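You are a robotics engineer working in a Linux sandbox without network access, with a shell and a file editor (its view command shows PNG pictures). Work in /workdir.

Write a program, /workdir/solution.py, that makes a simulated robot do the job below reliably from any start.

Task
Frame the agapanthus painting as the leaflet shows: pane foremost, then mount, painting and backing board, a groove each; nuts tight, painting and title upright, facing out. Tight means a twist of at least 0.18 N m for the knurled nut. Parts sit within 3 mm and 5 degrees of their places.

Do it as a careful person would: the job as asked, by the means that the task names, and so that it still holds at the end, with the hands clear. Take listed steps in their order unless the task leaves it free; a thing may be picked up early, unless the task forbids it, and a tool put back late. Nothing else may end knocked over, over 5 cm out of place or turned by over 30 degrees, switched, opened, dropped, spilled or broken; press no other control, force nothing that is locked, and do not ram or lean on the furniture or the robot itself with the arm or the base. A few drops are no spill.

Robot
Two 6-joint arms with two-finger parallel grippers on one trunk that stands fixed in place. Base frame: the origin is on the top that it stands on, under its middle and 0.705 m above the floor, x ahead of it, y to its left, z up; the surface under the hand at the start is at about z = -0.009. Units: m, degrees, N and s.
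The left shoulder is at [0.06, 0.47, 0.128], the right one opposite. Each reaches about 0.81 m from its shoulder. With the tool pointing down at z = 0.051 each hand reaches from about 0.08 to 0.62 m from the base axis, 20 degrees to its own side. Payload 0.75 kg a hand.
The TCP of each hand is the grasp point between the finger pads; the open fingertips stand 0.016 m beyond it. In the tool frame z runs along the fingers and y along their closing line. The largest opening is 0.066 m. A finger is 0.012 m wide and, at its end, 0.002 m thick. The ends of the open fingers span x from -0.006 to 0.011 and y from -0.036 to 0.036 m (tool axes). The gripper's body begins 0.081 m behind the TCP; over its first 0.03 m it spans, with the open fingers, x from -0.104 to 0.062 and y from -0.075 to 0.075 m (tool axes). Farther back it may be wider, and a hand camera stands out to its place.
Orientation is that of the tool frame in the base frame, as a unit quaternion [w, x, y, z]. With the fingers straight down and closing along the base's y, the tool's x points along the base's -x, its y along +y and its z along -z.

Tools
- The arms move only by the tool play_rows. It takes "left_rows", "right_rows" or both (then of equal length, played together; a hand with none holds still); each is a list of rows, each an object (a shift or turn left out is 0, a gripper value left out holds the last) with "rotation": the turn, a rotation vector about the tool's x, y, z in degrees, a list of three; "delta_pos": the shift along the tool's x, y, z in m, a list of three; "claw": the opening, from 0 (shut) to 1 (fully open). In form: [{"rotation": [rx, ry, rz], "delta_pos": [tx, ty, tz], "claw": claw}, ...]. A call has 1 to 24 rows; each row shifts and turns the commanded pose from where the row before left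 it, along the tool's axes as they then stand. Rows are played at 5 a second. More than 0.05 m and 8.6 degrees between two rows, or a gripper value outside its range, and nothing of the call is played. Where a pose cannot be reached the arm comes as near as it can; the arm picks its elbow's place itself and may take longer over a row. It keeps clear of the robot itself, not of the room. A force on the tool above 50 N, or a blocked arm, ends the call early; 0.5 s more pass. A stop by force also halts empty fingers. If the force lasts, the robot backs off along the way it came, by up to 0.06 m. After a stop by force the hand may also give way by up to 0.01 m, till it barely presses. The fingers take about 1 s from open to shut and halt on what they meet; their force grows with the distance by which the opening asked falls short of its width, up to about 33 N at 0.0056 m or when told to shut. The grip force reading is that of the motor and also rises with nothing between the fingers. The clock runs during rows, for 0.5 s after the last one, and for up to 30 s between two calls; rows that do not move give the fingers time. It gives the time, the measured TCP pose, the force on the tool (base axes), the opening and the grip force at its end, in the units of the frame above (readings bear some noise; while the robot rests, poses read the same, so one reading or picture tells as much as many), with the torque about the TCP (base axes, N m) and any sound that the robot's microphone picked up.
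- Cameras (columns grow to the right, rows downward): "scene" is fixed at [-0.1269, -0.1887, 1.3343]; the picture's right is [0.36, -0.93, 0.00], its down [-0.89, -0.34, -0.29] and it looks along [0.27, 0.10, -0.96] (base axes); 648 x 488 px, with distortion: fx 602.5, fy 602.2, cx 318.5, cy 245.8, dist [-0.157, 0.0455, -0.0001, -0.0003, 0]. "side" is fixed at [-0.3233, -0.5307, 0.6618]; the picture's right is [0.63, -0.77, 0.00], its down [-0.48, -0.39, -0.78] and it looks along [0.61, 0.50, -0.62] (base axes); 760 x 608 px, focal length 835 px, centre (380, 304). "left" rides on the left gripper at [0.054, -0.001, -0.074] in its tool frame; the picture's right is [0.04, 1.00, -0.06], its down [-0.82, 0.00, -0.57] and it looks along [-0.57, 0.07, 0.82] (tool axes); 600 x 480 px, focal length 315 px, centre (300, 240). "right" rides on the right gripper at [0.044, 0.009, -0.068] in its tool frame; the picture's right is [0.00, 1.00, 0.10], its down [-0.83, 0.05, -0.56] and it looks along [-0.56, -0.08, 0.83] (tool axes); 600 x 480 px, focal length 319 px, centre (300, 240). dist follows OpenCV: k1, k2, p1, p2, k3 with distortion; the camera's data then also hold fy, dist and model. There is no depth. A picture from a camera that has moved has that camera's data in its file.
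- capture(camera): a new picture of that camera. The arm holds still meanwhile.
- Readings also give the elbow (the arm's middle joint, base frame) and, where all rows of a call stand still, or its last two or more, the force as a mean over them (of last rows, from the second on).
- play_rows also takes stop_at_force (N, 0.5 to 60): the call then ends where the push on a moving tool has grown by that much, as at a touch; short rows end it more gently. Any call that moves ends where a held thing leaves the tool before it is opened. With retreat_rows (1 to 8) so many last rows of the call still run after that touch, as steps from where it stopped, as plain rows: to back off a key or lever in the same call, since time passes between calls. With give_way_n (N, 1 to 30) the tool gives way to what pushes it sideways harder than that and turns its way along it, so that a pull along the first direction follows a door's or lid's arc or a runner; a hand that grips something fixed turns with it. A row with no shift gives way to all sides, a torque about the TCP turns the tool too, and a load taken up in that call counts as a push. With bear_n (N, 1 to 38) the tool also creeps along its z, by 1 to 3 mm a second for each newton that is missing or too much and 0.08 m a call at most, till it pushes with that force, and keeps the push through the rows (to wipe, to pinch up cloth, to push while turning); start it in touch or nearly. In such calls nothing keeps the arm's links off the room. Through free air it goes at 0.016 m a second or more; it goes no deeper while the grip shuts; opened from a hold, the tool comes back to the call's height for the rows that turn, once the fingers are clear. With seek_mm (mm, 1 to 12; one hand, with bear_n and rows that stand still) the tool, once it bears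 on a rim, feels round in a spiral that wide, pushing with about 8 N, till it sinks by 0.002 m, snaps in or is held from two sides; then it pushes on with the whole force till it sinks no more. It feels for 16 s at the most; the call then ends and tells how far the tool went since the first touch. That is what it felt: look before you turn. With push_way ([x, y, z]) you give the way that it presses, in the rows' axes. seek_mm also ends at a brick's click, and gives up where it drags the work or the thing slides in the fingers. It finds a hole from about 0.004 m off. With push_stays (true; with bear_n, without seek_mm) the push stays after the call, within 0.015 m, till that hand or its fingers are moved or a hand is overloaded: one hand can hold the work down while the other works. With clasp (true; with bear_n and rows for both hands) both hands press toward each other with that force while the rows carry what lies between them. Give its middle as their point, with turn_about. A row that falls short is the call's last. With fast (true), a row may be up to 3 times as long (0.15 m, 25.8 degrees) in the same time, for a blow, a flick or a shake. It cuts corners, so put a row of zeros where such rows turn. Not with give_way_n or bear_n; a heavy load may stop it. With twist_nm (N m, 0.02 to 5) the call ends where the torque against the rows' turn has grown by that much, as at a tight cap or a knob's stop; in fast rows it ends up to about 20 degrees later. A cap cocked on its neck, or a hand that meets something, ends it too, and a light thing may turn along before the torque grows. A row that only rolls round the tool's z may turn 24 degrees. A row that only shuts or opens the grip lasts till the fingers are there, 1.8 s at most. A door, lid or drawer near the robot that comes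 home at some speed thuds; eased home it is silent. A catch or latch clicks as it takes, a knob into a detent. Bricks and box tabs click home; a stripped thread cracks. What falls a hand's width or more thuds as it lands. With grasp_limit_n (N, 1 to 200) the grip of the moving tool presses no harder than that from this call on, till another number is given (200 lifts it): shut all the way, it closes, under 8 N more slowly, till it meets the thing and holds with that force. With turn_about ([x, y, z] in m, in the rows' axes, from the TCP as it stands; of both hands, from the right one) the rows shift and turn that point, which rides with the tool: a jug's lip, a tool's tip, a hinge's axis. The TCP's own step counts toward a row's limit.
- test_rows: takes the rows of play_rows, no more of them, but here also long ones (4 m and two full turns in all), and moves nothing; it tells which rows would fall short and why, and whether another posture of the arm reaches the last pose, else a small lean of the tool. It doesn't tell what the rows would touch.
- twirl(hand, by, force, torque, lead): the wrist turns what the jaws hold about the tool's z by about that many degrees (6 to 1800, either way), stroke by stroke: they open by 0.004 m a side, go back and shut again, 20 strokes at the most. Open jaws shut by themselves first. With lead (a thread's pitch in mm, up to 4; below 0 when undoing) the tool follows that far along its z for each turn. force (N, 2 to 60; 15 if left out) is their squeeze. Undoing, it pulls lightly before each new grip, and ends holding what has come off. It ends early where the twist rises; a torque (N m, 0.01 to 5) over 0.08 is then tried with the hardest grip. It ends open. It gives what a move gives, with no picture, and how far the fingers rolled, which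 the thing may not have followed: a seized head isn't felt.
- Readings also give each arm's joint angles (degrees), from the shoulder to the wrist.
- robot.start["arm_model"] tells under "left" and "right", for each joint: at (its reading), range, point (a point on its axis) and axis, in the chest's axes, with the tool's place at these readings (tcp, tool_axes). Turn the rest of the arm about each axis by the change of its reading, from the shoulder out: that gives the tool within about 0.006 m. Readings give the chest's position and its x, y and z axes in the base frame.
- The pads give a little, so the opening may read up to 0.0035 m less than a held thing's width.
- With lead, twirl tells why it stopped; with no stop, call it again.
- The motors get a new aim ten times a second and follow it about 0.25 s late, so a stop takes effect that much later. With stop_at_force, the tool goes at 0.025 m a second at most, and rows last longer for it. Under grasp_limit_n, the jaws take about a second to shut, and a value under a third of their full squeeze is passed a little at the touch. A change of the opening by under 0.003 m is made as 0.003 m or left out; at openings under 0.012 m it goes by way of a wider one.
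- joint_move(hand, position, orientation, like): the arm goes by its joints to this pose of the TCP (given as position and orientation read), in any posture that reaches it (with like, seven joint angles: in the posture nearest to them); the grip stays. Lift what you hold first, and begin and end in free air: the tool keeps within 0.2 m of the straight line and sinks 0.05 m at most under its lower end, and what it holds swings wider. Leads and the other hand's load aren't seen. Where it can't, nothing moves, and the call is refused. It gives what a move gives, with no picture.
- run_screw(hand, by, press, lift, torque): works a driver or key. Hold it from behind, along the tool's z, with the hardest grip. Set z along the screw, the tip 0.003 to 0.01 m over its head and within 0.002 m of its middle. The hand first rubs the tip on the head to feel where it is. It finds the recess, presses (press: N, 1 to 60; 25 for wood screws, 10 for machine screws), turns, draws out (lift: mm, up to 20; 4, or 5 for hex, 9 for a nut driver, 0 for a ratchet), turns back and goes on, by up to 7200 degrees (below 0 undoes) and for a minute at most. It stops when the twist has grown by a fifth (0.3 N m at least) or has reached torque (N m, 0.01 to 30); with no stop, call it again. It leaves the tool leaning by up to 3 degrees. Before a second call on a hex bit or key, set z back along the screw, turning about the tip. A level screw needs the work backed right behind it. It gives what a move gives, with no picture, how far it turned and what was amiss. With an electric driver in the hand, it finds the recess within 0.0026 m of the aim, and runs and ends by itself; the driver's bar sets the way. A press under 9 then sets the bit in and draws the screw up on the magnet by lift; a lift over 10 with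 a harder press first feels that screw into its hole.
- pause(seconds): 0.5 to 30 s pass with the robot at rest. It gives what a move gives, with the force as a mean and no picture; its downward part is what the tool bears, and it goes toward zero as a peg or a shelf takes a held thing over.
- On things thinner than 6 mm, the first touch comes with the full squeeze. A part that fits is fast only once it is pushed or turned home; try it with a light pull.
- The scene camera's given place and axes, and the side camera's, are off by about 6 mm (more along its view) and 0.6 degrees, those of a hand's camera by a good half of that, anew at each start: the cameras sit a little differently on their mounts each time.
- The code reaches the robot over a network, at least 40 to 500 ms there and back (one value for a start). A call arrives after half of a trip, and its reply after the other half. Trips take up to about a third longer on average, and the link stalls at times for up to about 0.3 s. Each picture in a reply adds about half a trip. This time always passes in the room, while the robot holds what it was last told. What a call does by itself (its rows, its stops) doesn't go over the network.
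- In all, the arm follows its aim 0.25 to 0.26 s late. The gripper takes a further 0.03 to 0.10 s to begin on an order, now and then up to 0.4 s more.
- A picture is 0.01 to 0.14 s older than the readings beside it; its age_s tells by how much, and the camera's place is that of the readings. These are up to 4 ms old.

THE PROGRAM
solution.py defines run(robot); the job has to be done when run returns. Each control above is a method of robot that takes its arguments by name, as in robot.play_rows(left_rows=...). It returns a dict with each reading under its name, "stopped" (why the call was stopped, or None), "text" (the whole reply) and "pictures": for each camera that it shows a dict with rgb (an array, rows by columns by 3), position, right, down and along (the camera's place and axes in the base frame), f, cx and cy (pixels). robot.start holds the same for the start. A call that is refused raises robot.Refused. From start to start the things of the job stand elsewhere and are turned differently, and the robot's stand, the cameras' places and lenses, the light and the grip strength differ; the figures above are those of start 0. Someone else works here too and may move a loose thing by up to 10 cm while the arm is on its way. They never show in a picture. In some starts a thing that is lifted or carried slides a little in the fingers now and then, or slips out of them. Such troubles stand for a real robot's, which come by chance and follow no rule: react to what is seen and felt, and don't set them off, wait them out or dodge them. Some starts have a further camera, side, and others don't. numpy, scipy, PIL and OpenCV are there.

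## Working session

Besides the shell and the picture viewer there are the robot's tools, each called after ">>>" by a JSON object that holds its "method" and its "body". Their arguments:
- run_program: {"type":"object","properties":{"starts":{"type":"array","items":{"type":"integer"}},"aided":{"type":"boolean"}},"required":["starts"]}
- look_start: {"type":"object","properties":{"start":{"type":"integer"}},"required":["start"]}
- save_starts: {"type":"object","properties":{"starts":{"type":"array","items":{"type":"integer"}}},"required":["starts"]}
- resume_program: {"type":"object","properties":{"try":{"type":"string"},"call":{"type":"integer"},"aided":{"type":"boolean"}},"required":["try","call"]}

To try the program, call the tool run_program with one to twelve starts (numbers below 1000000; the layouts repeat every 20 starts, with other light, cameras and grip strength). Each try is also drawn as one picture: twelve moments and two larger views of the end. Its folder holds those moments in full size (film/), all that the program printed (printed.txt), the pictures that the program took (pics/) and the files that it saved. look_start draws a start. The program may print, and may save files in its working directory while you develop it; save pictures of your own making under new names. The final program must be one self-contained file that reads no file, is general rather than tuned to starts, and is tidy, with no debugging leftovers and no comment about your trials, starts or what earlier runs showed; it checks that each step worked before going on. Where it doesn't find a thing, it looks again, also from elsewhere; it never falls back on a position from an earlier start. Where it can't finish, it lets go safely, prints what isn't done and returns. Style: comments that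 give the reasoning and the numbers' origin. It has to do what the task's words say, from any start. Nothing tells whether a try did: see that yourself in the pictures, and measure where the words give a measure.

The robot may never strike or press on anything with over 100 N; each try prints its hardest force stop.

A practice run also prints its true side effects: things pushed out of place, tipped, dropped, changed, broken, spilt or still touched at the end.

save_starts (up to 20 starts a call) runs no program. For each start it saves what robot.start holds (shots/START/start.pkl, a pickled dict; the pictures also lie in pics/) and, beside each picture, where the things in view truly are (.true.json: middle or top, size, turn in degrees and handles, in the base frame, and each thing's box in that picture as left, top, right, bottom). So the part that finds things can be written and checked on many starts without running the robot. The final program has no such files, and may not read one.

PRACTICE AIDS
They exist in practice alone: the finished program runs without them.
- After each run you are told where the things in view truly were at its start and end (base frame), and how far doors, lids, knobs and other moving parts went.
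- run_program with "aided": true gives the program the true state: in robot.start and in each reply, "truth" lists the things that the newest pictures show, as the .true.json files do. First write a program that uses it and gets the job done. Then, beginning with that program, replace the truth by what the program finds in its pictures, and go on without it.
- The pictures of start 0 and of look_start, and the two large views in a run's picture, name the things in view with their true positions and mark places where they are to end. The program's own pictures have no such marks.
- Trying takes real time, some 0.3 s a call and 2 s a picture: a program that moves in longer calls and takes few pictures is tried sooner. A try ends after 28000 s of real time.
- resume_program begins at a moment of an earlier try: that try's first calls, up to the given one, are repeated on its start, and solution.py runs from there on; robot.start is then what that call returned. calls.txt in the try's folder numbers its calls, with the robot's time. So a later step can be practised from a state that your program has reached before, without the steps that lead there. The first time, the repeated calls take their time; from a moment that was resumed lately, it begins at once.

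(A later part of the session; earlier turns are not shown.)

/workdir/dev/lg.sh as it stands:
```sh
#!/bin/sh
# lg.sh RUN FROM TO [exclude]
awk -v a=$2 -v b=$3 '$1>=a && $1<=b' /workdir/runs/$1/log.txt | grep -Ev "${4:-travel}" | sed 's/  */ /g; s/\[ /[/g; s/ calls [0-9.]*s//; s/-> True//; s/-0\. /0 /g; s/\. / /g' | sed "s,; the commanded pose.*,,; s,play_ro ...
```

>>> {"method": "run_program", "body": {"starts": [49,41,48,45], "aided": true}}

```text
start 49: the program ran to its end; ended at 1649 s after 796 calls; force stops 0; side effects: none; picture: runs/027_start49/film.png
truly, at the start (base frame, m): standing frame middle [0.351, 0.026, 0.079], turned -96.0 degrees; acrylic pane middle [0.303, 0.276, 0.055], turned -87.0 degrees; blue window mount middle [0.329, -0.207, 0.055], turned -87.0 degrees; agapanthus painting middle [0.393, 0.28, 0.055], turned -87.0 degrees; backing board middle [0.416, -0.203, 0.055], turned -87.0 degrees; top rail middle [0.216, 0.055, 0.005], turned 53.0 degrees; title plate middle [0.257, -0.21, 0.012], turned -87.0 degrees; knurled nut middle [0.451, 0.284, 0.005], turned 162.0 degrees; knurled nut middle [0.193, -0.282, 0.005], turned -141.0 degrees; framing leaflet middle [0.622, 0.104, 0.132], turned -91.0 degrees
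truly, at the end (base frame, m): standing frame middle [0.332, 0.036, 0.079], turned -95.0 degrees; acrylic pane middle [0.324, 0.037, 0.083], turned -95.0 degrees; blue window mount middle [0.331, 0.037, 0.083], turned -95.0 degrees; agapanthus painting middle [0.338, 0.036, 0.083], turned -96.0 degrees; backing board middle [0.345, 0.036, 0.083], turned -96.0 degrees; top rail middle [0.335, 0.037, 0.141], turned 85.0 degrees; title plate middle [0.3, 0.039, 0.022], turned -95.0 degrees; knurled nut middle [0.342, 0.119, 0.16], turned 66.0 degrees; knurled nut middle [0.326, -0.046, 0.16], turned 81.0 degrees
first nut: the first nut is not seen where it was
The painting is framed.

start 41: the program ran to its end; ended at 2075 s after 1111 calls; force stops 0; side effects: none; picture: runs/027_start41/film.png
truly, at the start (base frame, m): standing frame middle [0.402, 0.023, 0.085], turned -90.0 degrees; acrylic pane middle [0.377, 0.239, 0.059], turned -97.0 degrees; blue window mount middle [0.325, -0.221, 0.059], turned -97.0 degrees; agapanthus painting middle [0.469, 0.228, 0.059], turned -97.0 degrees; backing board middle [0.408, -0.231, 0.059], turned -97.0 degrees; top rail middle [0.248, 0.023, 0.006], turned -22.0 degrees; title plate middle [0.247, -0.212, 0.013], turned -97.0 degrees; knurled nut middle [0.501, 0.323, 0.006], turned 174.0 degrees; knurled nut middle [0.505, -0.078, 0.006], turned 153.0 degrees; framing leaflet middle [0.693, 0.052, 0.132], turned -101.0 degrees
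truly, at the end (base frame, m): standing frame middle [0.412, -0.002, 0.085], turned -88.0 degrees; acrylic pane middle [0.404, -0.002, 0.089], turned -88.0 degrees; blue window mount middle [0.411, -0.002, 0.089], turned -88.0 degrees; agapanthus painting middle [0.417, -0.002, 0.089], turned -88.0 degrees; backing board middle [0.425, -0.002, 0.089], turned -88.0 degrees; top rail middle [0.414, -0.003, 0.152], turned -88.0 degrees; title plate middle [0.388, 0.003, 0.03], turned -90.0 degrees; knurled nut middle [0.411, 0.078, 0.172], turned -161.0 degrees; knurled nut middle [0.418, -0.083, 0.172], turned -137.0 degrees
second nut: the frame is not seen where it was
second nut: the frame is not seen where it was
second nut: the frame is not seen where it was
second nut: the frame is not seen where it was
title: the title cannot be made out over its place
title: the title cannot be made out over its place
title: the title cannot be made out over its place
title: the title sticks on its way down
title: the title cannot be made out over its place
title: the right arm was stopped on its way: stopped in row 7 (right hand): the held thing left the tool; the commanded pose is now the measured one
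title: the fingers stood 0.0 mm apart, which is not the width of the title
title: the title is neither in its stand nor in the frame
title: the title is neither in its stand nor in the frame
title: the title is neither in its stand nor in the frame
Stopped: the title could not be fitted
Not done: title

start 48: the program ran to its end; ended at 1987 s after 996 calls; force stops 0; side effects: none; picture: runs/027_start48/film.png
truly, at the start (base frame, m): standing frame middle [0.311, -0.055, 0.074], turned 110.0 degrees; acrylic pane middle [0.314, -0.309, 0.052], turned -90.0 degrees; blue window mount middle [0.234, -0.308, 0.052], turned -90.0 degrees; agapanthus painting middle [0.321, 0.146, 0.052], turned -90.0 degrees; backing board middle [0.233, 0.146, 0.052], turned -90.0 degrees; top rail middle [0.054, -0.125, 0.006], turned -3.0 degrees; title plate middle [0.167, -0.308, 0.013], turned -90.0 degrees; knurled nut middle [0.2, -0.117, 0.006], turned 110.0 degrees; knurled nut middle [0.08, -0.176, 0.006], turned 60.0 degrees
truly, at the end (base frame, m): standing frame middle [0.256, -0.079, 0.074], turned 99.0 degrees; acrylic pane middle [0.263, -0.077, 0.078], turned -81.0 degrees; blue window mount middle [0.256, -0.078, 0.078], turned 99.0 degrees; agapanthus painting middle [0.25, -0.079, 0.078], turned 99.0 degrees; backing board middle [0.244, -0.081, 0.078], turned -81.0 degrees; top rail middle [0.253, -0.079, 0.132], turned 99.0 degrees; title plate middle [0.284, -0.075, 0.023], turned 99.0 degrees; knurled nut middle [0.241, -0.004, 0.149], turned -39.0 degrees; knurled nut middle [0.266, -0.155, 0.149], turned -82.0 degrees
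mount: the mount sticks on its way down
backing board: the backing board sticks on its way down
backing board: the backing board sticks on its way down
backing board: the backing board sticks on its way down
backing board: the backing board sticks on its way down
backing board: the backing board sticks on its way down
backing board: the backing board sticks on its way down
The painting is framed.

start 45: the program ran to its end; ended at 1039 s after 433 calls; force stops 1, the hardest at 50 N; side effects: none; picture: runs/027_start45/film.png
truly, at the start (base frame, m): standing frame middle [0.301, 0.018, 0.066], turned 83.0 degrees; acrylic pane middle [0.315, -0.199, 0.045], turned -96.0 degrees; blue window mount middle [0.23, -0.19, 0.046], turned -96.0 degrees; agapanthus painting middle [0.365, 0.213, 0.045], turned -96.0 degrees; backing board middle [0.274, 0.223, 0.045], turned -96.0 degrees; top rail middle [0.11, 0.151, 0.002], turned -54.0 degrees; title plate middle [0.167, -0.183, 0.008], turned -96.0 degrees; knurled nut middle [0.153, -0.097, 0.002], turned -41.0 degrees; knurled nut middle [0.375, -0.047, 0.002], turned -147.0 degrees; framing leaflet middle [0.535, -0.099, 0.119], turned -97.0 degrees
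truly, at the end (base frame, m): standing frame middle [0.305, 0.016, 0.066], turned 81.0 degrees; acrylic pane middle [0.313, 0.015, 0.07], turned -99.0 degrees; blue window mount middle [0.121, 0.08, 0.007], turned 14.0 degrees; agapanthus painting middle [0.365, 0.213, 0.045], turned -96.0 degrees; backing board middle [0.274, 0.223, 0.045], turned -96.0 degrees; top rail middle [0.11, 0.151, 0.002], turned -54.0 degrees; title plate middle [0.167, -0.183, 0.008], turned -96.0 degrees; knurled nut middle [0.153, -0.097, 0.002], turned -41.0 degrees; knurled nut middle [0.375, -0.047, 0.002], turned -147.0 degrees
pane: the pane sticks on its way down
mount: the mount sticks on its way down
mount: the mount sticks on its way down
mount: the right arm was stopped while aiming: stopped in row 3 (right hand): the force on the tool passed its limit at 50 N (the readings are from after the stop); the commanded pose is now the measured one
mount: the mount cannot be made out over its place
mount: the mount cannot be made out over its place
mount: the mount cannot be made out over its place
mount: the right arm was stopped while aiming: stopped in row 13 (right hand): the held thing left the tool; the commanded pose is now the measured one
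mount: the fingers stood 0.0 mm apart, which is not the width of the mount
mount: the mount is neither in its stand nor in the frame
mount: the mount is neither in its stand nor in the frame
Stopped: the mount could not be fitted
Not done: mount, painting, backing board, rail, first nut, second nut, title
```

```bash
cd /workdir; grep -n "=====\|TROUBLE" runs/027_start45/log.txt | head -8 | cut -c1-100; sh dev/lg.sh 027_start45 25 330 'travel|settle|look' | head -110
```

```text
29: 31    99 ===== pane
60: 77   179 !!!!! TROUBLE the pane sticks on its way down
61: 77   179 ===== pane
87:118   261 ===== pane
89:118   261 ===== mount
122:160   341 !!!!! TROUBLE the mount sticks on its way down
123:160   341 ===== mount
156:211   432 !!!!! TROUBLE the mount sticks on its way down
 31 99 ===== pane
 34 110 __init__ PLAN pane right ease 1.00 tilt 30 (0)
 42 126 take w 2.0 (8)
 49 144 measure [3.8 -1.6 47.5 3.5 -1.9 38.6] d 0.27 in [0.2 0.2 0.4 0.2 0.5 0 ] (2)
 50 147 nod 10 [3.6 -1 10.1 3.6 -1.5 9.7] -> 9.902 (1)
 54 150 measure [-0.1 -0.9 1.6 -0.2 -0.3 1.4] d 0.26 in [0.1 0.2 0.6 0.2 0.3 0 ] (2)
 64 164 nod -5 [0.7 -0.2 -5.9 0.7 0.3 -3.9] -> -4.929 (1)
 65 165 nod -9 [0.1 -0.1 -10.2 0.1 0.3 -7.7] -> -8.941 (1)
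 67 165 measure [-0.1 0.1 -10.2 -0.1 0.4 -7.5] d 0.30 in [-0.1 0.2 0.8 0.1 0.3 0.1] (2)
 70 169 measure [-0.4 0.4 -64.7 -0.4 0.5 -64.9] d 0.45 in [0.1 0 0.7 0.1 0.3 0.1] (2)
 73 172 measure [-0.5 0.2 -64.8 -0.5 0.5 -65.1] d 0.43 in [0 0 0.8 0 0.4 0.1] (2)
 76 174 measure [0.5 0.6 -66.9 0.5 0.1 -65.1] d 0.44 in [0.2 -0.1 0.6 0 0 0.1] (2)
 77 179 !!!!! TROUBLE the pane sticks on its way down
 77 179 ===== pane
 83 200 __init__ PLAN pane right ease 1.00 tilt 30 (0)
 95 232 measure [-9.9 0.4 53.5 -12.4 1.1 26.3] d 0.44 in [-12.1 0.4 -3.2 0.1 6.3 0.1] (6)
 96 235 nod 10 [-11.2 0.3 21.4 -12.6 0.5 1 ] -> 11.202 (1)
104 245 measure [-0.1 0.5 1.9 -0.1 0.5 0.6] d 0.36 in [-12.3 0.4 -4.3 0.1 6.5 0 ] (2)
108 251 nod -5 [0.3 0.5 -5.7 0.3 0.6 -5.4] -> -5.532 (1)
109 252 nod -9 [0.2 0.9 -10.8 0.2 1.2 -9.2] -> -9.989 (1)
111 252 measure [0.6 0.7 -12 0.6 0.8 -9.5] d 0.49 in [-11.9 0.3 -5.2 0.1 6.1 0 ] (2)
114 256 measure [0.6 -0.2 -71.7 0.6 0.2 -70.6] d 0.48 in [-12.2 0.2 -9.2 0.1 6.2 0.1] (2)
118 261 release [0.5 -0.4 -0.9 -0.1 0.1 0 ] (4)
118 261 ===== pane
118 261 DONE pane miss 1.3
118 261 ===== mount
123 280 __init__ PLAN mount right ease 1.00 tilt 30 (0)
131 296 take w 1.6 (8)
138 313 measure [1.4 2.9 45.4 1.2 1.7 36.4] d 0.20 in [0.7 -0.4 -0.5 0 -0.1 -0.2] (2)
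139 316 nod 10 [0.7 3.6 10.7 0.7 1.5 9.3] -> 9.989 (1)
144 320 measure [-0.5 -0.6 2.7 -0.5 -0.5 2.8] d 0.18 in [0.8 -0.3 -0.6 0 -0.1 -0.2] (2)
146 324 nod -5 [0.6 1.4 -3.8 0.6 -0.1 -1.8] -> -2.812 (1)
147 325 nod -7 [0.4 1.4 -6.3 0.3 -0.8 -3.9] -> -5.111 (1)
148 326 nod -9 [0.5 1.1 -8.2 0.4 -1.2 -5.4] -> -6.796 (1)
150 326 measure [0.1 0.8 -8 0 -0.9 -5.3] d 0.21 in [0.5 -0.5 -0.5 -0.1 0 0 ] (2)
153 330 measure [0.5 0.4 -65.5 0.5 -0.2 -65.4] d 0.26 in [0.4 -0.2 -0.4 0.1 0.1 -0.1] (2)
156 333 measure [-0.3 0.1 -64.8 -0.3 -0.2 -64.8] d 0.24 in [0.5 -0.2 -0.3 0.1 0 -0.1] (2)
159 335 measure [-0.2 0.3 -64.8 -0.2 -0.3 -64.8] d 0.24 in [0.4 -0.3 -0.1 0.1 0.1 -0.2] (2)
160 341 !!!!! TROUBLE the mount sticks on its way down
160 341 ===== mount
166 362 __init__ PLAN mount right ease 0.67 tilt 30 (0)
174 386 measure [-4.7 1.7 50 -5.9 -0.5 31.4] d 0.22 in [-6.2 0.7 -3.7 0.4 3.1 -0.7] (2)
175 389 nod 10 [-5.6 3.3 15.2 -6.1 1 4.2] -> 9.727 (1)
186 402 measure [0.3 0.2 2.8 0.2 -0.2 1.3] d 0.19 in [-6.1 0.8 -3.4 0.5 3.1 -0.7] (2)
187 404 nod -5 [-0.7 1.1 0.3 -0.7 0.6 -1 ] -> -0.354 (1)
188 406 nod 4 [-0.9 0.8 4.8 -0.9 0.3 2.5] -> 3.627 (1)
192 408 measure [-0.5 1.1 4.3 -0.5 0.4 2.1] d 0.20 in [-6 0.8 -3.5 0.6 3 -0.7] (2)
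197 416 nod -5 [0.6 -0.4 -2.9 0.6 0 -2.8] -> -2.830 (1)
198 417 nod -7 [0.6 -0.3 -3.2 0.6 0.1 -3 ] -> -3.087 (1)
199 418 nod -9 [0.2 0.2 -4.7 0.2 0.4 -4.4] -> -4.582 (1)
201 418 measure [0.1 0 -4.7 0.1 0 -4.5] d 0.22 in [-6.1 0.6 -3.6 0.5 3 -0.8] (2)
204 423 measure [-0.4 -0.5 -61.5 -0.4 -0.9 -61.4] d 0.31 in [-5.9 0.8 -3.4 0.6 2.8 -0.9] (2)
207 425 measure [-0.4 0.3 -64 -0.4 -0.3 -64.8] d 0.26 in [-5.8 0.7 -3.2 0.6 2.9 -1 ] (2)
210 427 measure [-0.2 -0.2 -64.3 -0.2 0 -64.6] d 0.25 in [-5.9 0.7 -3.3 0.5 2.9 -1 ] (2)
211 432 !!!!! TROUBLE the mount sticks on its way down
211 432 ===== mount
217 453 __init__ PLAN mount right ease 1.00 tilt 27 (0)
225 477 measure [-5.2 -2.3 48.4 -6.3 0.2 31 ] d 0.21 in [-4.1 -0.7 -6.4 -0.6 2 1.1] (2)
226 480 nod 10 [-6.2 -2.4 26.7 -6.8 -0.1 13.8] -> 20.203 (1)
245 504 measure [-20.6 0.9 28.4 -26.2 -0.6 -12.4] d 0.22 in [-28 -0.7 -0.4 -0.4 18.3 0.8] (2)
253 520 nod -5 [0.7 0.8 -5.7 0.7 0 -3.5] -> -4.565 (1)
254 521 nod -9 [1 1.4 -9.9 1 0 -6.7] -> -8.270 (1)
256 521 measure [-11.5 0.8 2.2 -12.7 -0.2 -16.7] d 0.21 in [-39.6 -1.1 5.1 -0.8 26.8 0.9] (2)
257 524 nod 4 [-10.8 0.3 13.5 -12.2 -1.1 -7.2] -> 3.172 (1)
265 536 measure [-2 -1.3 5 -2.5 -0.8 -6.4] d 0.22 in [-45.3 -0.9 8 -0.7 30.7 0.9] (2)
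274 550 nod -5 [14.8 -4.6 -3.3 14.8 -4.6 -4.1] -> -3.695 (1)
275 551 nod -9 [14.6 -4.3 -7.7 14.6 -4.3 -7.4] -> -7.556 (1)
277 551 measure [-1.2 -4.8 8.9 -3.9 0.3 -18.9] d 0.28 in [-58.6 1.8 18.5 1.5 41.5 1.4] (2)
278 554 nod 4 [-1.2 -4.7 26.7 -4.6 0.7 -4.7] -> 11.012 (1)
286 576 STOP in row 3 (right hand): the force on the tool passed its limit at 50 N (the readings are from after the stop)
287 579 !!!!! TROUBLE the right arm was stopped while aiming: stopped in row 3 (right hand): the force on the tool passed its limit at 50 N (the readings are from after t
287 579 ===== mount
293 596 __init__ PLAN mount right ease 1.00 tilt -15 (0)
317 672 measure [0.4 -0.5 39.3 -0.1 -0.8 51.1] d 2.60 in [0 0.1 -0.1 0 0 0 ] TROUBLE the mount cannot be made out over its place
318 674 !!!!! TROUBLE the mount cannot be made out over its place
318 674 ===== mount
324 695 __init__ PLAN mount right ease 1.00 tilt -15 (0)
```

```bash
cd /workdir && wc -l src/*.py && cat mk.sh && ls dev runs | head -150
```

```text
   186 src/a_geo.py
   152 src/b_parts.py
   136 src/c_estimate.py
   312 src/d_vision.py
   326 src/e_arm.py
    92 src/f_find.py
   209 src/g_bench.py
   133 src/h_survey.py
   248 src/i_plan.py
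   348 src/j_handle.py
    87 src/k_job.py
  2229 total
#!/bin/sh
cd /workdir; cat src/[a-z]_*.py > solution.py
[ -n "$1" ] && cat dev/hook.py dev/$1.py >> solution.py
python3 -m py_compile solution.py
dev:
cams0.pkl
crop.py
ed.py
exp1.py
exp2.py
exp3.py
exp4.py
exp5.py
fake.py
fit0.pkl
fit1.pkl
fit16.pkl
fit7.pkl
fitb0.pkl
fitb1.pkl
fitb16.pkl
fitb7.pkl
g.py
hook.py
id1.py
id2.py
id3.py
id4.py
id5.py
ident.py
jl.py
kin0.py
lag.py
lay.py
lg.sh
mont.py
mv0.py
o.py
o1
o2
off.py
plan_all.py
pm.py
reach.py
rec.py
t0.py
t1.py
t2.py
t3.py
t_all.py
t_drag.py
t_job.py
t_leaf.py
t_nut.py
t_park.py
t_rest.py
t_slow.py
t_survey.py
t_x.py
tn.py
world.py

runs:
002_start0
003_start0
003_start1
004_start0
005_start0
006_start0
006_start1
006_start16
006_start7
007_start9
008_start21
008_start22
008_start24
008_start25
008_start26
008_start27
008_start31
008_start33
008_start35
008_start36
008_start37
008_start39
009_start20
009_start22
009_start24
009_start25
009_start28
009_start39
010_start29
011_start29
012_start29
013_start29
013_start32
013_start34
014_start29
015_start29
015_start30
015_start32
016_start29
016_start32
016_start34
017_start34
018_start34
019_start34
020_start34
021_start34
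022_start34
023_start34
024_start34
025_start34
026_start34
027_start41
027_start45
027_start48
027_start49
```

```bash
cd /workdir && cat src/a_*.py src/b_*.py
```

```text
"""Frame the agapanthus painting with two soft-jointed arms.

The grooves leave about 1 mm of play, while the arms are read some degrees wrong and stick
and slip by millimetres. So the program
  * keeps one estimate (a Kalman filter) of the parts' places and of the arms' and cameras'
    errors, and feeds it by fitting the parts' edges to every picture,
  * lets the idle hand's camera watch each part just before it goes in, and
  * closes the loop on the joint readings before every touch.
The parts go in as the task lists them: pane, mount, painting, backing board, rail, nuts, title.

Lengths are in metres and angles in radians, unless a table says mm. A pose is a 4 x 4 matrix.
"""
import itertools

import cv2
import numpy as np
from numpy.linalg import inv, norm
from scipy.spatial.transform import Rotation

MM = 1e-3
DEG = np.pi / 180
X, Y, Z = 0, 1, 2
UP = np.array([0.0, 0.0, 1.0])
SIDE = {'left': 1, 'right': -1}


class Trouble(Exception):
    """A step did not work out; the text tells what was seen or felt."""


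# ------------------------------------------------------------------------------- geometry

def shift(x=0.0, y=0.0, z=0.0):
    pose = np.eye(4)
    pose[:3, 3] = x, y, z
    return pose


def turn(axis, angle):
    """The turn about one axis; an array of angles gives an array of poses."""
    i, j = (axis + 1) % 3, (axis + 2) % 3
    pose = np.zeros(np.shape(angle) + (4, 4))
    pose[..., axis, axis] = pose[..., 3, 3] = 1
    pose[..., i, i] = pose[..., j, j] = np.cos(angle)
    pose[..., j, i] = np.sin(angle)
    pose[..., i, j] = -pose[..., j, i]
    return pose


def from_vector(vector):
    """The pose for six numbers: a shift and a rotation vector."""
    vector = np.array(vector, float)
    pose = np.zeros(vector.shape[:-1] + (4, 4))
    pose[..., :3, :3] = Rotation.from_rotvec(vector[..., 3:]).as_matrix()
    pose[..., :3, 3] = vector[..., :3]
    pose[..., 3, 3] = 1
    return pose


def to_vector(pose):
    rotation = Rotation.from_matrix(np.array(pose[..., :3, :3])).as_rotvec()
    return np.concatenate([pose[..., :3, 3], rotation], -1)


def carry(pose, points):
    """Points given in a pose's own axes, in the axes that the pose is given in."""
    points = np.asarray(points, float)
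    offset = pose[..., None, :3, 3] if pose.ndim > 2 and points.ndim > 1 else pose[..., :3, 3]
    return points @ np.swapaxes(pose[..., :3, :3], -1, -2) + offset


def heading(pose):
    return np.arctan2(pose[..., Y, X], pose[..., X, X])


def upright(pose):
    return shift(*pose[:3, 3]) @ turn(Z, heading(pose))


def wrap(angle):
    return (angle + np.pi) % (2 * np.pi) - np.pi


def pointing_down(yaw, tilt=0.0):
    """Tool axes with the camera's side toward yaw and the fingers leaning that way by tilt."""
    return turn(Z, yaw) @ turn(Y, -tilt) @ turn(X, np.pi)


def between(start, end, step):
    """Poses on the straight way from start (left out) to end; 0.2 m of lever count a turn."""
    way = to_vector(inv(start) @ end)
    count = int(max(norm(way[:3]), 0.2 * norm(way[3:])) / step) + 1
    return start @ from_vector(np.arange(1, count + 1)[:, None] / count * way)


# ----------------------------------------------------------------------------- kinematics
# Link lengths as robot.start["arm_model"] gives them. Of the seven angles read, the third is
# a dummy, and the left arm counts its three rolling joints the other way round.

UPPER_ARM = (0.05955, 0.0, 0.3)
FOREARM = 0.3
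HAND = 0.1997
# Some degrees inside the joints' ranges, and off the stretched elbow and the straight wrist,
# where the robot would choose another posture for the same row.
JOINT_LOW = np.array([-150, -98, 24, -168, 12, -171]) * DEG
JOINT_HIGH = np.array([150, 67, 165, 168, 123, 171]) * DEG
MAX_OPENING = 0.066
FINGERTIP = 0.0155          # beyond the TCP
PAD_MIDDLE = 0.0025         # along the tool's x: the fingers' ends span -6 to 11 mm


def shoulder(side):
    return np.array([0.06, 0.47 * SIDE[side], 0.128])


def links(side, q):
    """Poses of the upper arm, the forearm and the tool at joint angles q (..., 6)."""
    upper = shift(*shoulder(side)) @ turn(Z, q[..., 0]) @ turn(Y, q[..., 1])
    fore = upper @ shift(*UPPER_ARM) @ turn(Y, q[..., 2])
    wrist = turn(Z, q[..., 3]) @ turn(Y, q[..., 4]) @ turn(Z, q[..., 5])
    return upper, fore, fore @ shift(z=FOREARM) @ wrist @ shift(z=HAND)


def tool_at(side, q):
    return links(side, q)[2]


def joints_for(side, tool):
    """Joint angles (elbow up, wrist bent down) for tool poses; joint_room tells the reach."""
    wrist = tool[..., :3, 3] - HAND * tool[..., :3, Z] - shoulder(side)
    upper, crank = norm(UPPER_ARM), np.arctan2(UPPER_ARM[X], UPPER_ARM[Z])
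    cosine = ((wrist ** 2).sum(-1) - upper ** 2 - FOREARM ** 2) / (2 * upper * FOREARM)
    bend = np.arccos(np.clip(cosine, -1, 1)) - np.maximum(cosine - 1, 0)    # < 0: out of reach
    q0 = np.arctan2(wrist[..., Y], wrist[..., X])
    q1 = (np.arctan2(np.hypot(wrist[..., X], wrist[..., Y]), wrist[..., Z]) - crank
          - np.arctan2(FOREARM * np.sin(bend), upper + FOREARM * np.cos(bend)))
    q2 = bend + crank
    rest = np.swapaxes(turn(Z, q0) @ turn(Y, q1 + q2), -1, -2) @ tool
    return np.stack([q0, q1, q2, np.arctan2(rest[..., Y, Z], rest[..., X, Z]),
                     np.arccos(np.clip(rest[..., Z, Z], -1, 1)),
                     np.arctan2(rest[..., Z, Y], -rest[..., Z, X])], -1)


def joint_room(q):
    """The angle left to the nearest end of a joint's range, or till the block on the back
    of the hand (42 degrees off its axis, seen from the wrist) comes down on the forearm."""
    apart = np.arccos(-np.cos(42 * DEG) * np.cos(q[..., 4])
                      - np.sin(42 * DEG) * np.sin(q[..., 4]) * np.cos(q[..., 5]))
    return np.minimum(np.minimum(q - JOINT_LOW, JOINT_HIGH - q).min(-1), apart - 30 * DEG)


def raised(q, point, side, height):
    """The posture that raises a point of the hand by the shoulder joint alone. That is the one
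    move that the other joints' sticking does not spoil, and near the frame's top it is plumb."""
    lever = norm(point[:2] - shoulder(side)[:2])
    return q - np.multiply.outer(height / lever, np.eye(6)[1])


def hand_balls(opening):
    """Balls (x, y, z, radius; tool axes) that cover the gripper, the fingers first.

    The fingers are wedges that widen from the tip; their outline is measured in the hand
    cameras' pictures, the body's is from the robot's description (all in mm).
    """
    finger = [(-1, 1, 12, 3.5), (6, 1, 12, 3.5), (-2.5, 2.5, 4, 4.5), (7, 2.5, 4, 4.5),
              (-4, 4.5, -6, 6), (7.5, 4.5, -6, 6), (-6, 7, -18, 8), (8, 7, -18, 8),
              (-11, 10, -33, 11), (9, 10, -33, 11), (-19, 11, -52, 15), (11, 11, -52, 15)]
    fingers = [(x, sign * (opening / 2 / MM + y), z, radius)
               for x, y, z, radius in finger for sign in (1, -1)]
    slide = [(0, y, -88, 28) for y in (-52, -26, 0, 26, 52)]
    body = [(50, 0, -78, 20), (38, 0, -105, 26), (-83, 0, -108, 34), (-45, 0, -115, 30),
            (0, 0, -120, 40), (0, 0, -160, 40), (0, 0, -200, 42)]
    return np.array(fingers + slide + body) * MM


TIP_BALLS, FINGER_BALLS = 16, 24
UPPER_BALLS = np.array([(0, 0, 0.14, 0.045), (0, 0, 0.22, 0.045), (0.005, 0, 0.29, 0.05)])
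FORE_BALLS = np.array([(0, 0, z, radius) for z, radius in
                       ((0, 0.055), (0.06, 0.042), (0.12, 0.04), (0.18, 0.045), (0.24, 0.045))])


def arm_balls(side, q, on_tool):
    """Centres (..., n, 3) and radii (n) of the balls on the tool and those that cover the arm."""
    groups = list(zip(links(side, q), (UPPER_BALLS, FORE_BALLS, on_tool)))[::-1]
    return (np.concatenate([carry(pose, balls[:, :3]) for pose, balls in groups], -2),
            np.concatenate([balls[:, 3] for _, balls in groups]))


# ---------------------------------------------------------------------------------- parts
# The kit's proportions in mm, measured by fitting edges in many views. The whole kit comes
# a little larger or smaller, across and in height apart; the estimate finds those two factors.
# A part's own X runs along its length, its front looks toward -Y, and Z = 0 is its underside.

BASE_TOP = 21.45
POST_X, POST_Y, POST_TOP = (69.1, 92.0), (-15.3, 20.5), 131.9
GROOVE_END = 75.9
GROOVE_Y = {'pane': -7.9, 'mount': -0.9, 'painting': 6.1, 'backing board': 13.1}
SILL_TOP, GROOVE_FLOOR = 31.0, 32.3
STUD_X, STUD_Y, STUD_TOP = 82.7, 2.6, 161.2
TITLE_Y, TITLE_FLOOR = -31.9, 13.5
SHEET_X, SHEET_TOP = 75.0, 105.0
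TITLE_X, TITLE_TOP = 28.0, 24.0
HALF_THICKNESS = 1.5
RAIL_X, RAIL_Y, RAIL_TOP = 92.1, 18.0, 18.0
NUT_RADIUS, NUT_TOP = 12.45, 18.0
LEAD_IN = 5.4               # so far a nut slips over its stud before the thread begins
RACK_TOP, RACK_SLOT_Y, RACK_FLOOR = 19.55, 45.3, 5.0
HOLDER_TOP, HOLDER_FLOOR = 11.75, 4.0
FOOT = 0.6                  # so much of a standing part's side is lost in the table's cover


def outline(xs, ys, z):
    corners = [(xs[0], ys[0], z), (xs[1], ys[0], z), (xs[1], ys[1], z), (xs[0], ys[1], z)]
    return list(zip(corners, corners[1:] + corners[:1]))


def uprights(xs, ys, zs):
    return [((x, y, zs[0]), (x, y, zs[1])) for x in xs for y in ys]


def block(xs, ys, zs):
    return outline(xs, ys, zs[0]) + outline(xs, ys, zs[1]) + uprights(xs, ys, zs)


def ring(x, y, z, radius, count=8):
    """A polygon whose sides touch the circle at their middles, where they are sampled."""
    radius = radius / np.cos(np.pi / count)
    corners = [(x + radius * np.cos(angle), y + radius * np.sin(angle), z)
               for angle in np.linspace(0, 2 * np.pi, count + 1)]
    return list(zip(corners, corners[1:]))


def both(half):
    return -half, half


class Shape:
    """Edges to look for, boxes (x range, y range, z range) that hide and collide, and upright
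    cylinders (x, y, radius, z range), whose edges depend on where they are seen from."""

    def __init__(self, edges, boxes, cylinders=(), clear=False):
        self.edges = np.array(edges, float) * MM
        self.boxes = np.sort(np.array(boxes, float), -1).swapaxes(1, 2) * MM
        self.low, self.high = self.boxes[:, 0].min(0), self.boxes[:, 1].max(0)
        self.cylinders, self.clear = cylinders, clear

    def edges_from(self, eye):
        sides = []
        for (x, y, radius, zs), sign in itertools.product(self.cylinders, (1, -1)):
            way = eye[:2] / MM - (x, y)
            angle = np.arctan2(way[Y], way[X]) + sign * np.arccos(min(radius / norm(way), 1))
            sides += uprights([x + radius * np.cos(angle)], [y + radius * np.sin(angle)], zs)
        return np.vstack([self.edges, np.reshape(sides, (-1, 2, 3)) * MM])


class NutShape(Shape):
    """A knurled head on a collar. It glitters, so only its outline counts."""

    HEIGHTS, RADII = (0.2, 2.9, 3.0, 15.0, NUT_TOP), (8.1, 8.1, 12.2, 12.2, 8.7)

    def __init__(self):
        rims = [edge for z, radius in zip(self.HEIGHTS, self.RADII)
                for edge in ring(0, 0, z, radius, 16)]
        super().__init__(rims, [(both(NUT_RADIUS), both(NUT_RADIUS), (0, NUT_TOP))],
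                         [(0, 0, NUT_RADIUS, self.HEIGHTS[2:4])])

    def edges_from(self, eye):
        edges = super().edges_from(eye)
        ways = edges.mean(1) - eye
        steps = np.linspace(-25, 25, 100)[:, None, None]
        passed = edges.mean(1) / MM + steps * ways / norm(ways, axis=1, keepdims=True)
        radii = np.interp(passed[..., Z], self.HEIGHTS, self.RADII, 0, 0)
        return edges[(norm(passed[..., :2], axis=2) > radii - 0.1).all(0)]


def frame_shape():
    base = both(110), both(47.5), (FOOT, BASE_TOP)
    sill = both(POST_X[0]), POST_Y, (BASE_TOP, SILL_TOP)
    lip = both(POST_X[0]), (POST_Y[0], -10.9), (BASE_TOP, 38.0)
    boxes = [base, sill, lip]
    edges = block(*base) + outline(both(28.9), (TITLE_Y - 2.1, TITLE_Y + 2.1), BASE_TOP)
    edges += outline(both(POST_X[1]), POST_Y, BASE_TOP)
    edges += [((-POST_X[0], y, z), (POST_X[0], y, z))
              for y, z in ((POST_Y[1], SILL_TOP), (lip[Y][0], lip[Z][1]), (lip[Y][1], lip[Z][1]))]
    for end in (1, -1):
        inner, outer, bottom = end * POST_X[0], end * POST_X[1], end * GROOVE_END
        stud = end * STUD_X
        boxes += [((inner, outer), POST_Y, (BASE_TOP, POST_TOP)),
                  ((stud - 2, stud + 2), (STUD_Y - 2, STUD_Y + 2), (POST_TOP, STUD_TOP))]
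        edges += uprights((inner, outer), POST_Y, (lip[Z][1], POST_TOP))
        edges += outline((inner, outer), POST_Y, POST_TOP)[:3]
        for y in GROOVE_Y.values():
            edges += [((bottom, y - 2.85, POST_TOP), (bottom, y + 2.85, POST_TOP))]
            edges += uprights([inner], (y - 1.8, y + 1.8), (43, POST_TOP - 12))
    return Shape(edges, boxes, [(x, STUD_Y, 2.9, (POST_TOP, STUD_TOP - 1)) for x in both(STUD_X)])


def stand_shape(half_x, half_y, top, screw_x, slots=()):
    """A rack or the title's holder: a slotted board with two screw heads."""
    board = both(half_x), both(half_y), (FOOT, top)
    edges = block(*board) + [edge for x in both(screw_x) for edge in ring(x, 0, top + 1.1, 2.9)]
    for y in slots:
        edges += outline(both(77.8), (y - 2.7, y + 2.7), top)
    return Shape(edges, [board])


def plate_shape(half_x, top, clear=False):
    plate = both(half_x), both(HALF_THICKNESS), (0, top)
    return Shape(block(*plate), [plate], clear=clear)


def mount_shape():
    faces, window_x, window_z = both(1.25), 56.0, (17.4, 87.6)
    bars = [(both(SHEET_X), faces, zs) for zs in ((0, window_z[0]), (window_z[1], SHEET_TOP))]
    bars += [((end * window_x, end * SHEET_X), faces, (0, SHEET_TOP)) for end in (1, -1)]
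    edges = block(both(SHEET_X), faces, (0, SHEET_TOP)) + block(both(window_x), faces, window_z)
    return Shape(edges, bars)


def rail_shape():
    bar = both(RAIL_X), both(RAIL_Y), (FOOT / 2, RAIL_TOP)
    holes = [edge for x in both(STUD_X) for edge in ring(x, 0, RAIL_TOP, 3.4)]
    return Shape(block(*bar) + holes, [bar])


RACK = stand_shape(87.1, 60.4, RACK_TOP, 60.2, both(RACK_SLOT_Y))
NUT = NutShape()
SHAPES = {
    'frame': frame_shape(), 'left rack': RACK, 'right rack': RACK, 'rail': rail_shape(),
    'holder': stand_shape(45, 11.9, HOLDER_TOP, 38), 'mount': mount_shape(),
    'painting': plate_shape(SHEET_X, SHEET_TOP), 'backing board': plate_shape(SHEET_X, SHEET_TOP),
    'title': plate_shape(TITLE_X, TITLE_TOP), 'first nut': NUT, 'second nut': NUT,
    'pane': plate_shape(SHEET_X, SHEET_TOP, clear=True),
}
RACKS = ('left rack', 'right rack')
NUTS = ('first nut', 'second nut')
LOOSE = ('frame', 'rail') + NUTS    # the racks and the holder are screwed down
SHEETS = ('pane', 'mount', 'painting', 'backing board')     # from the front to the back
```

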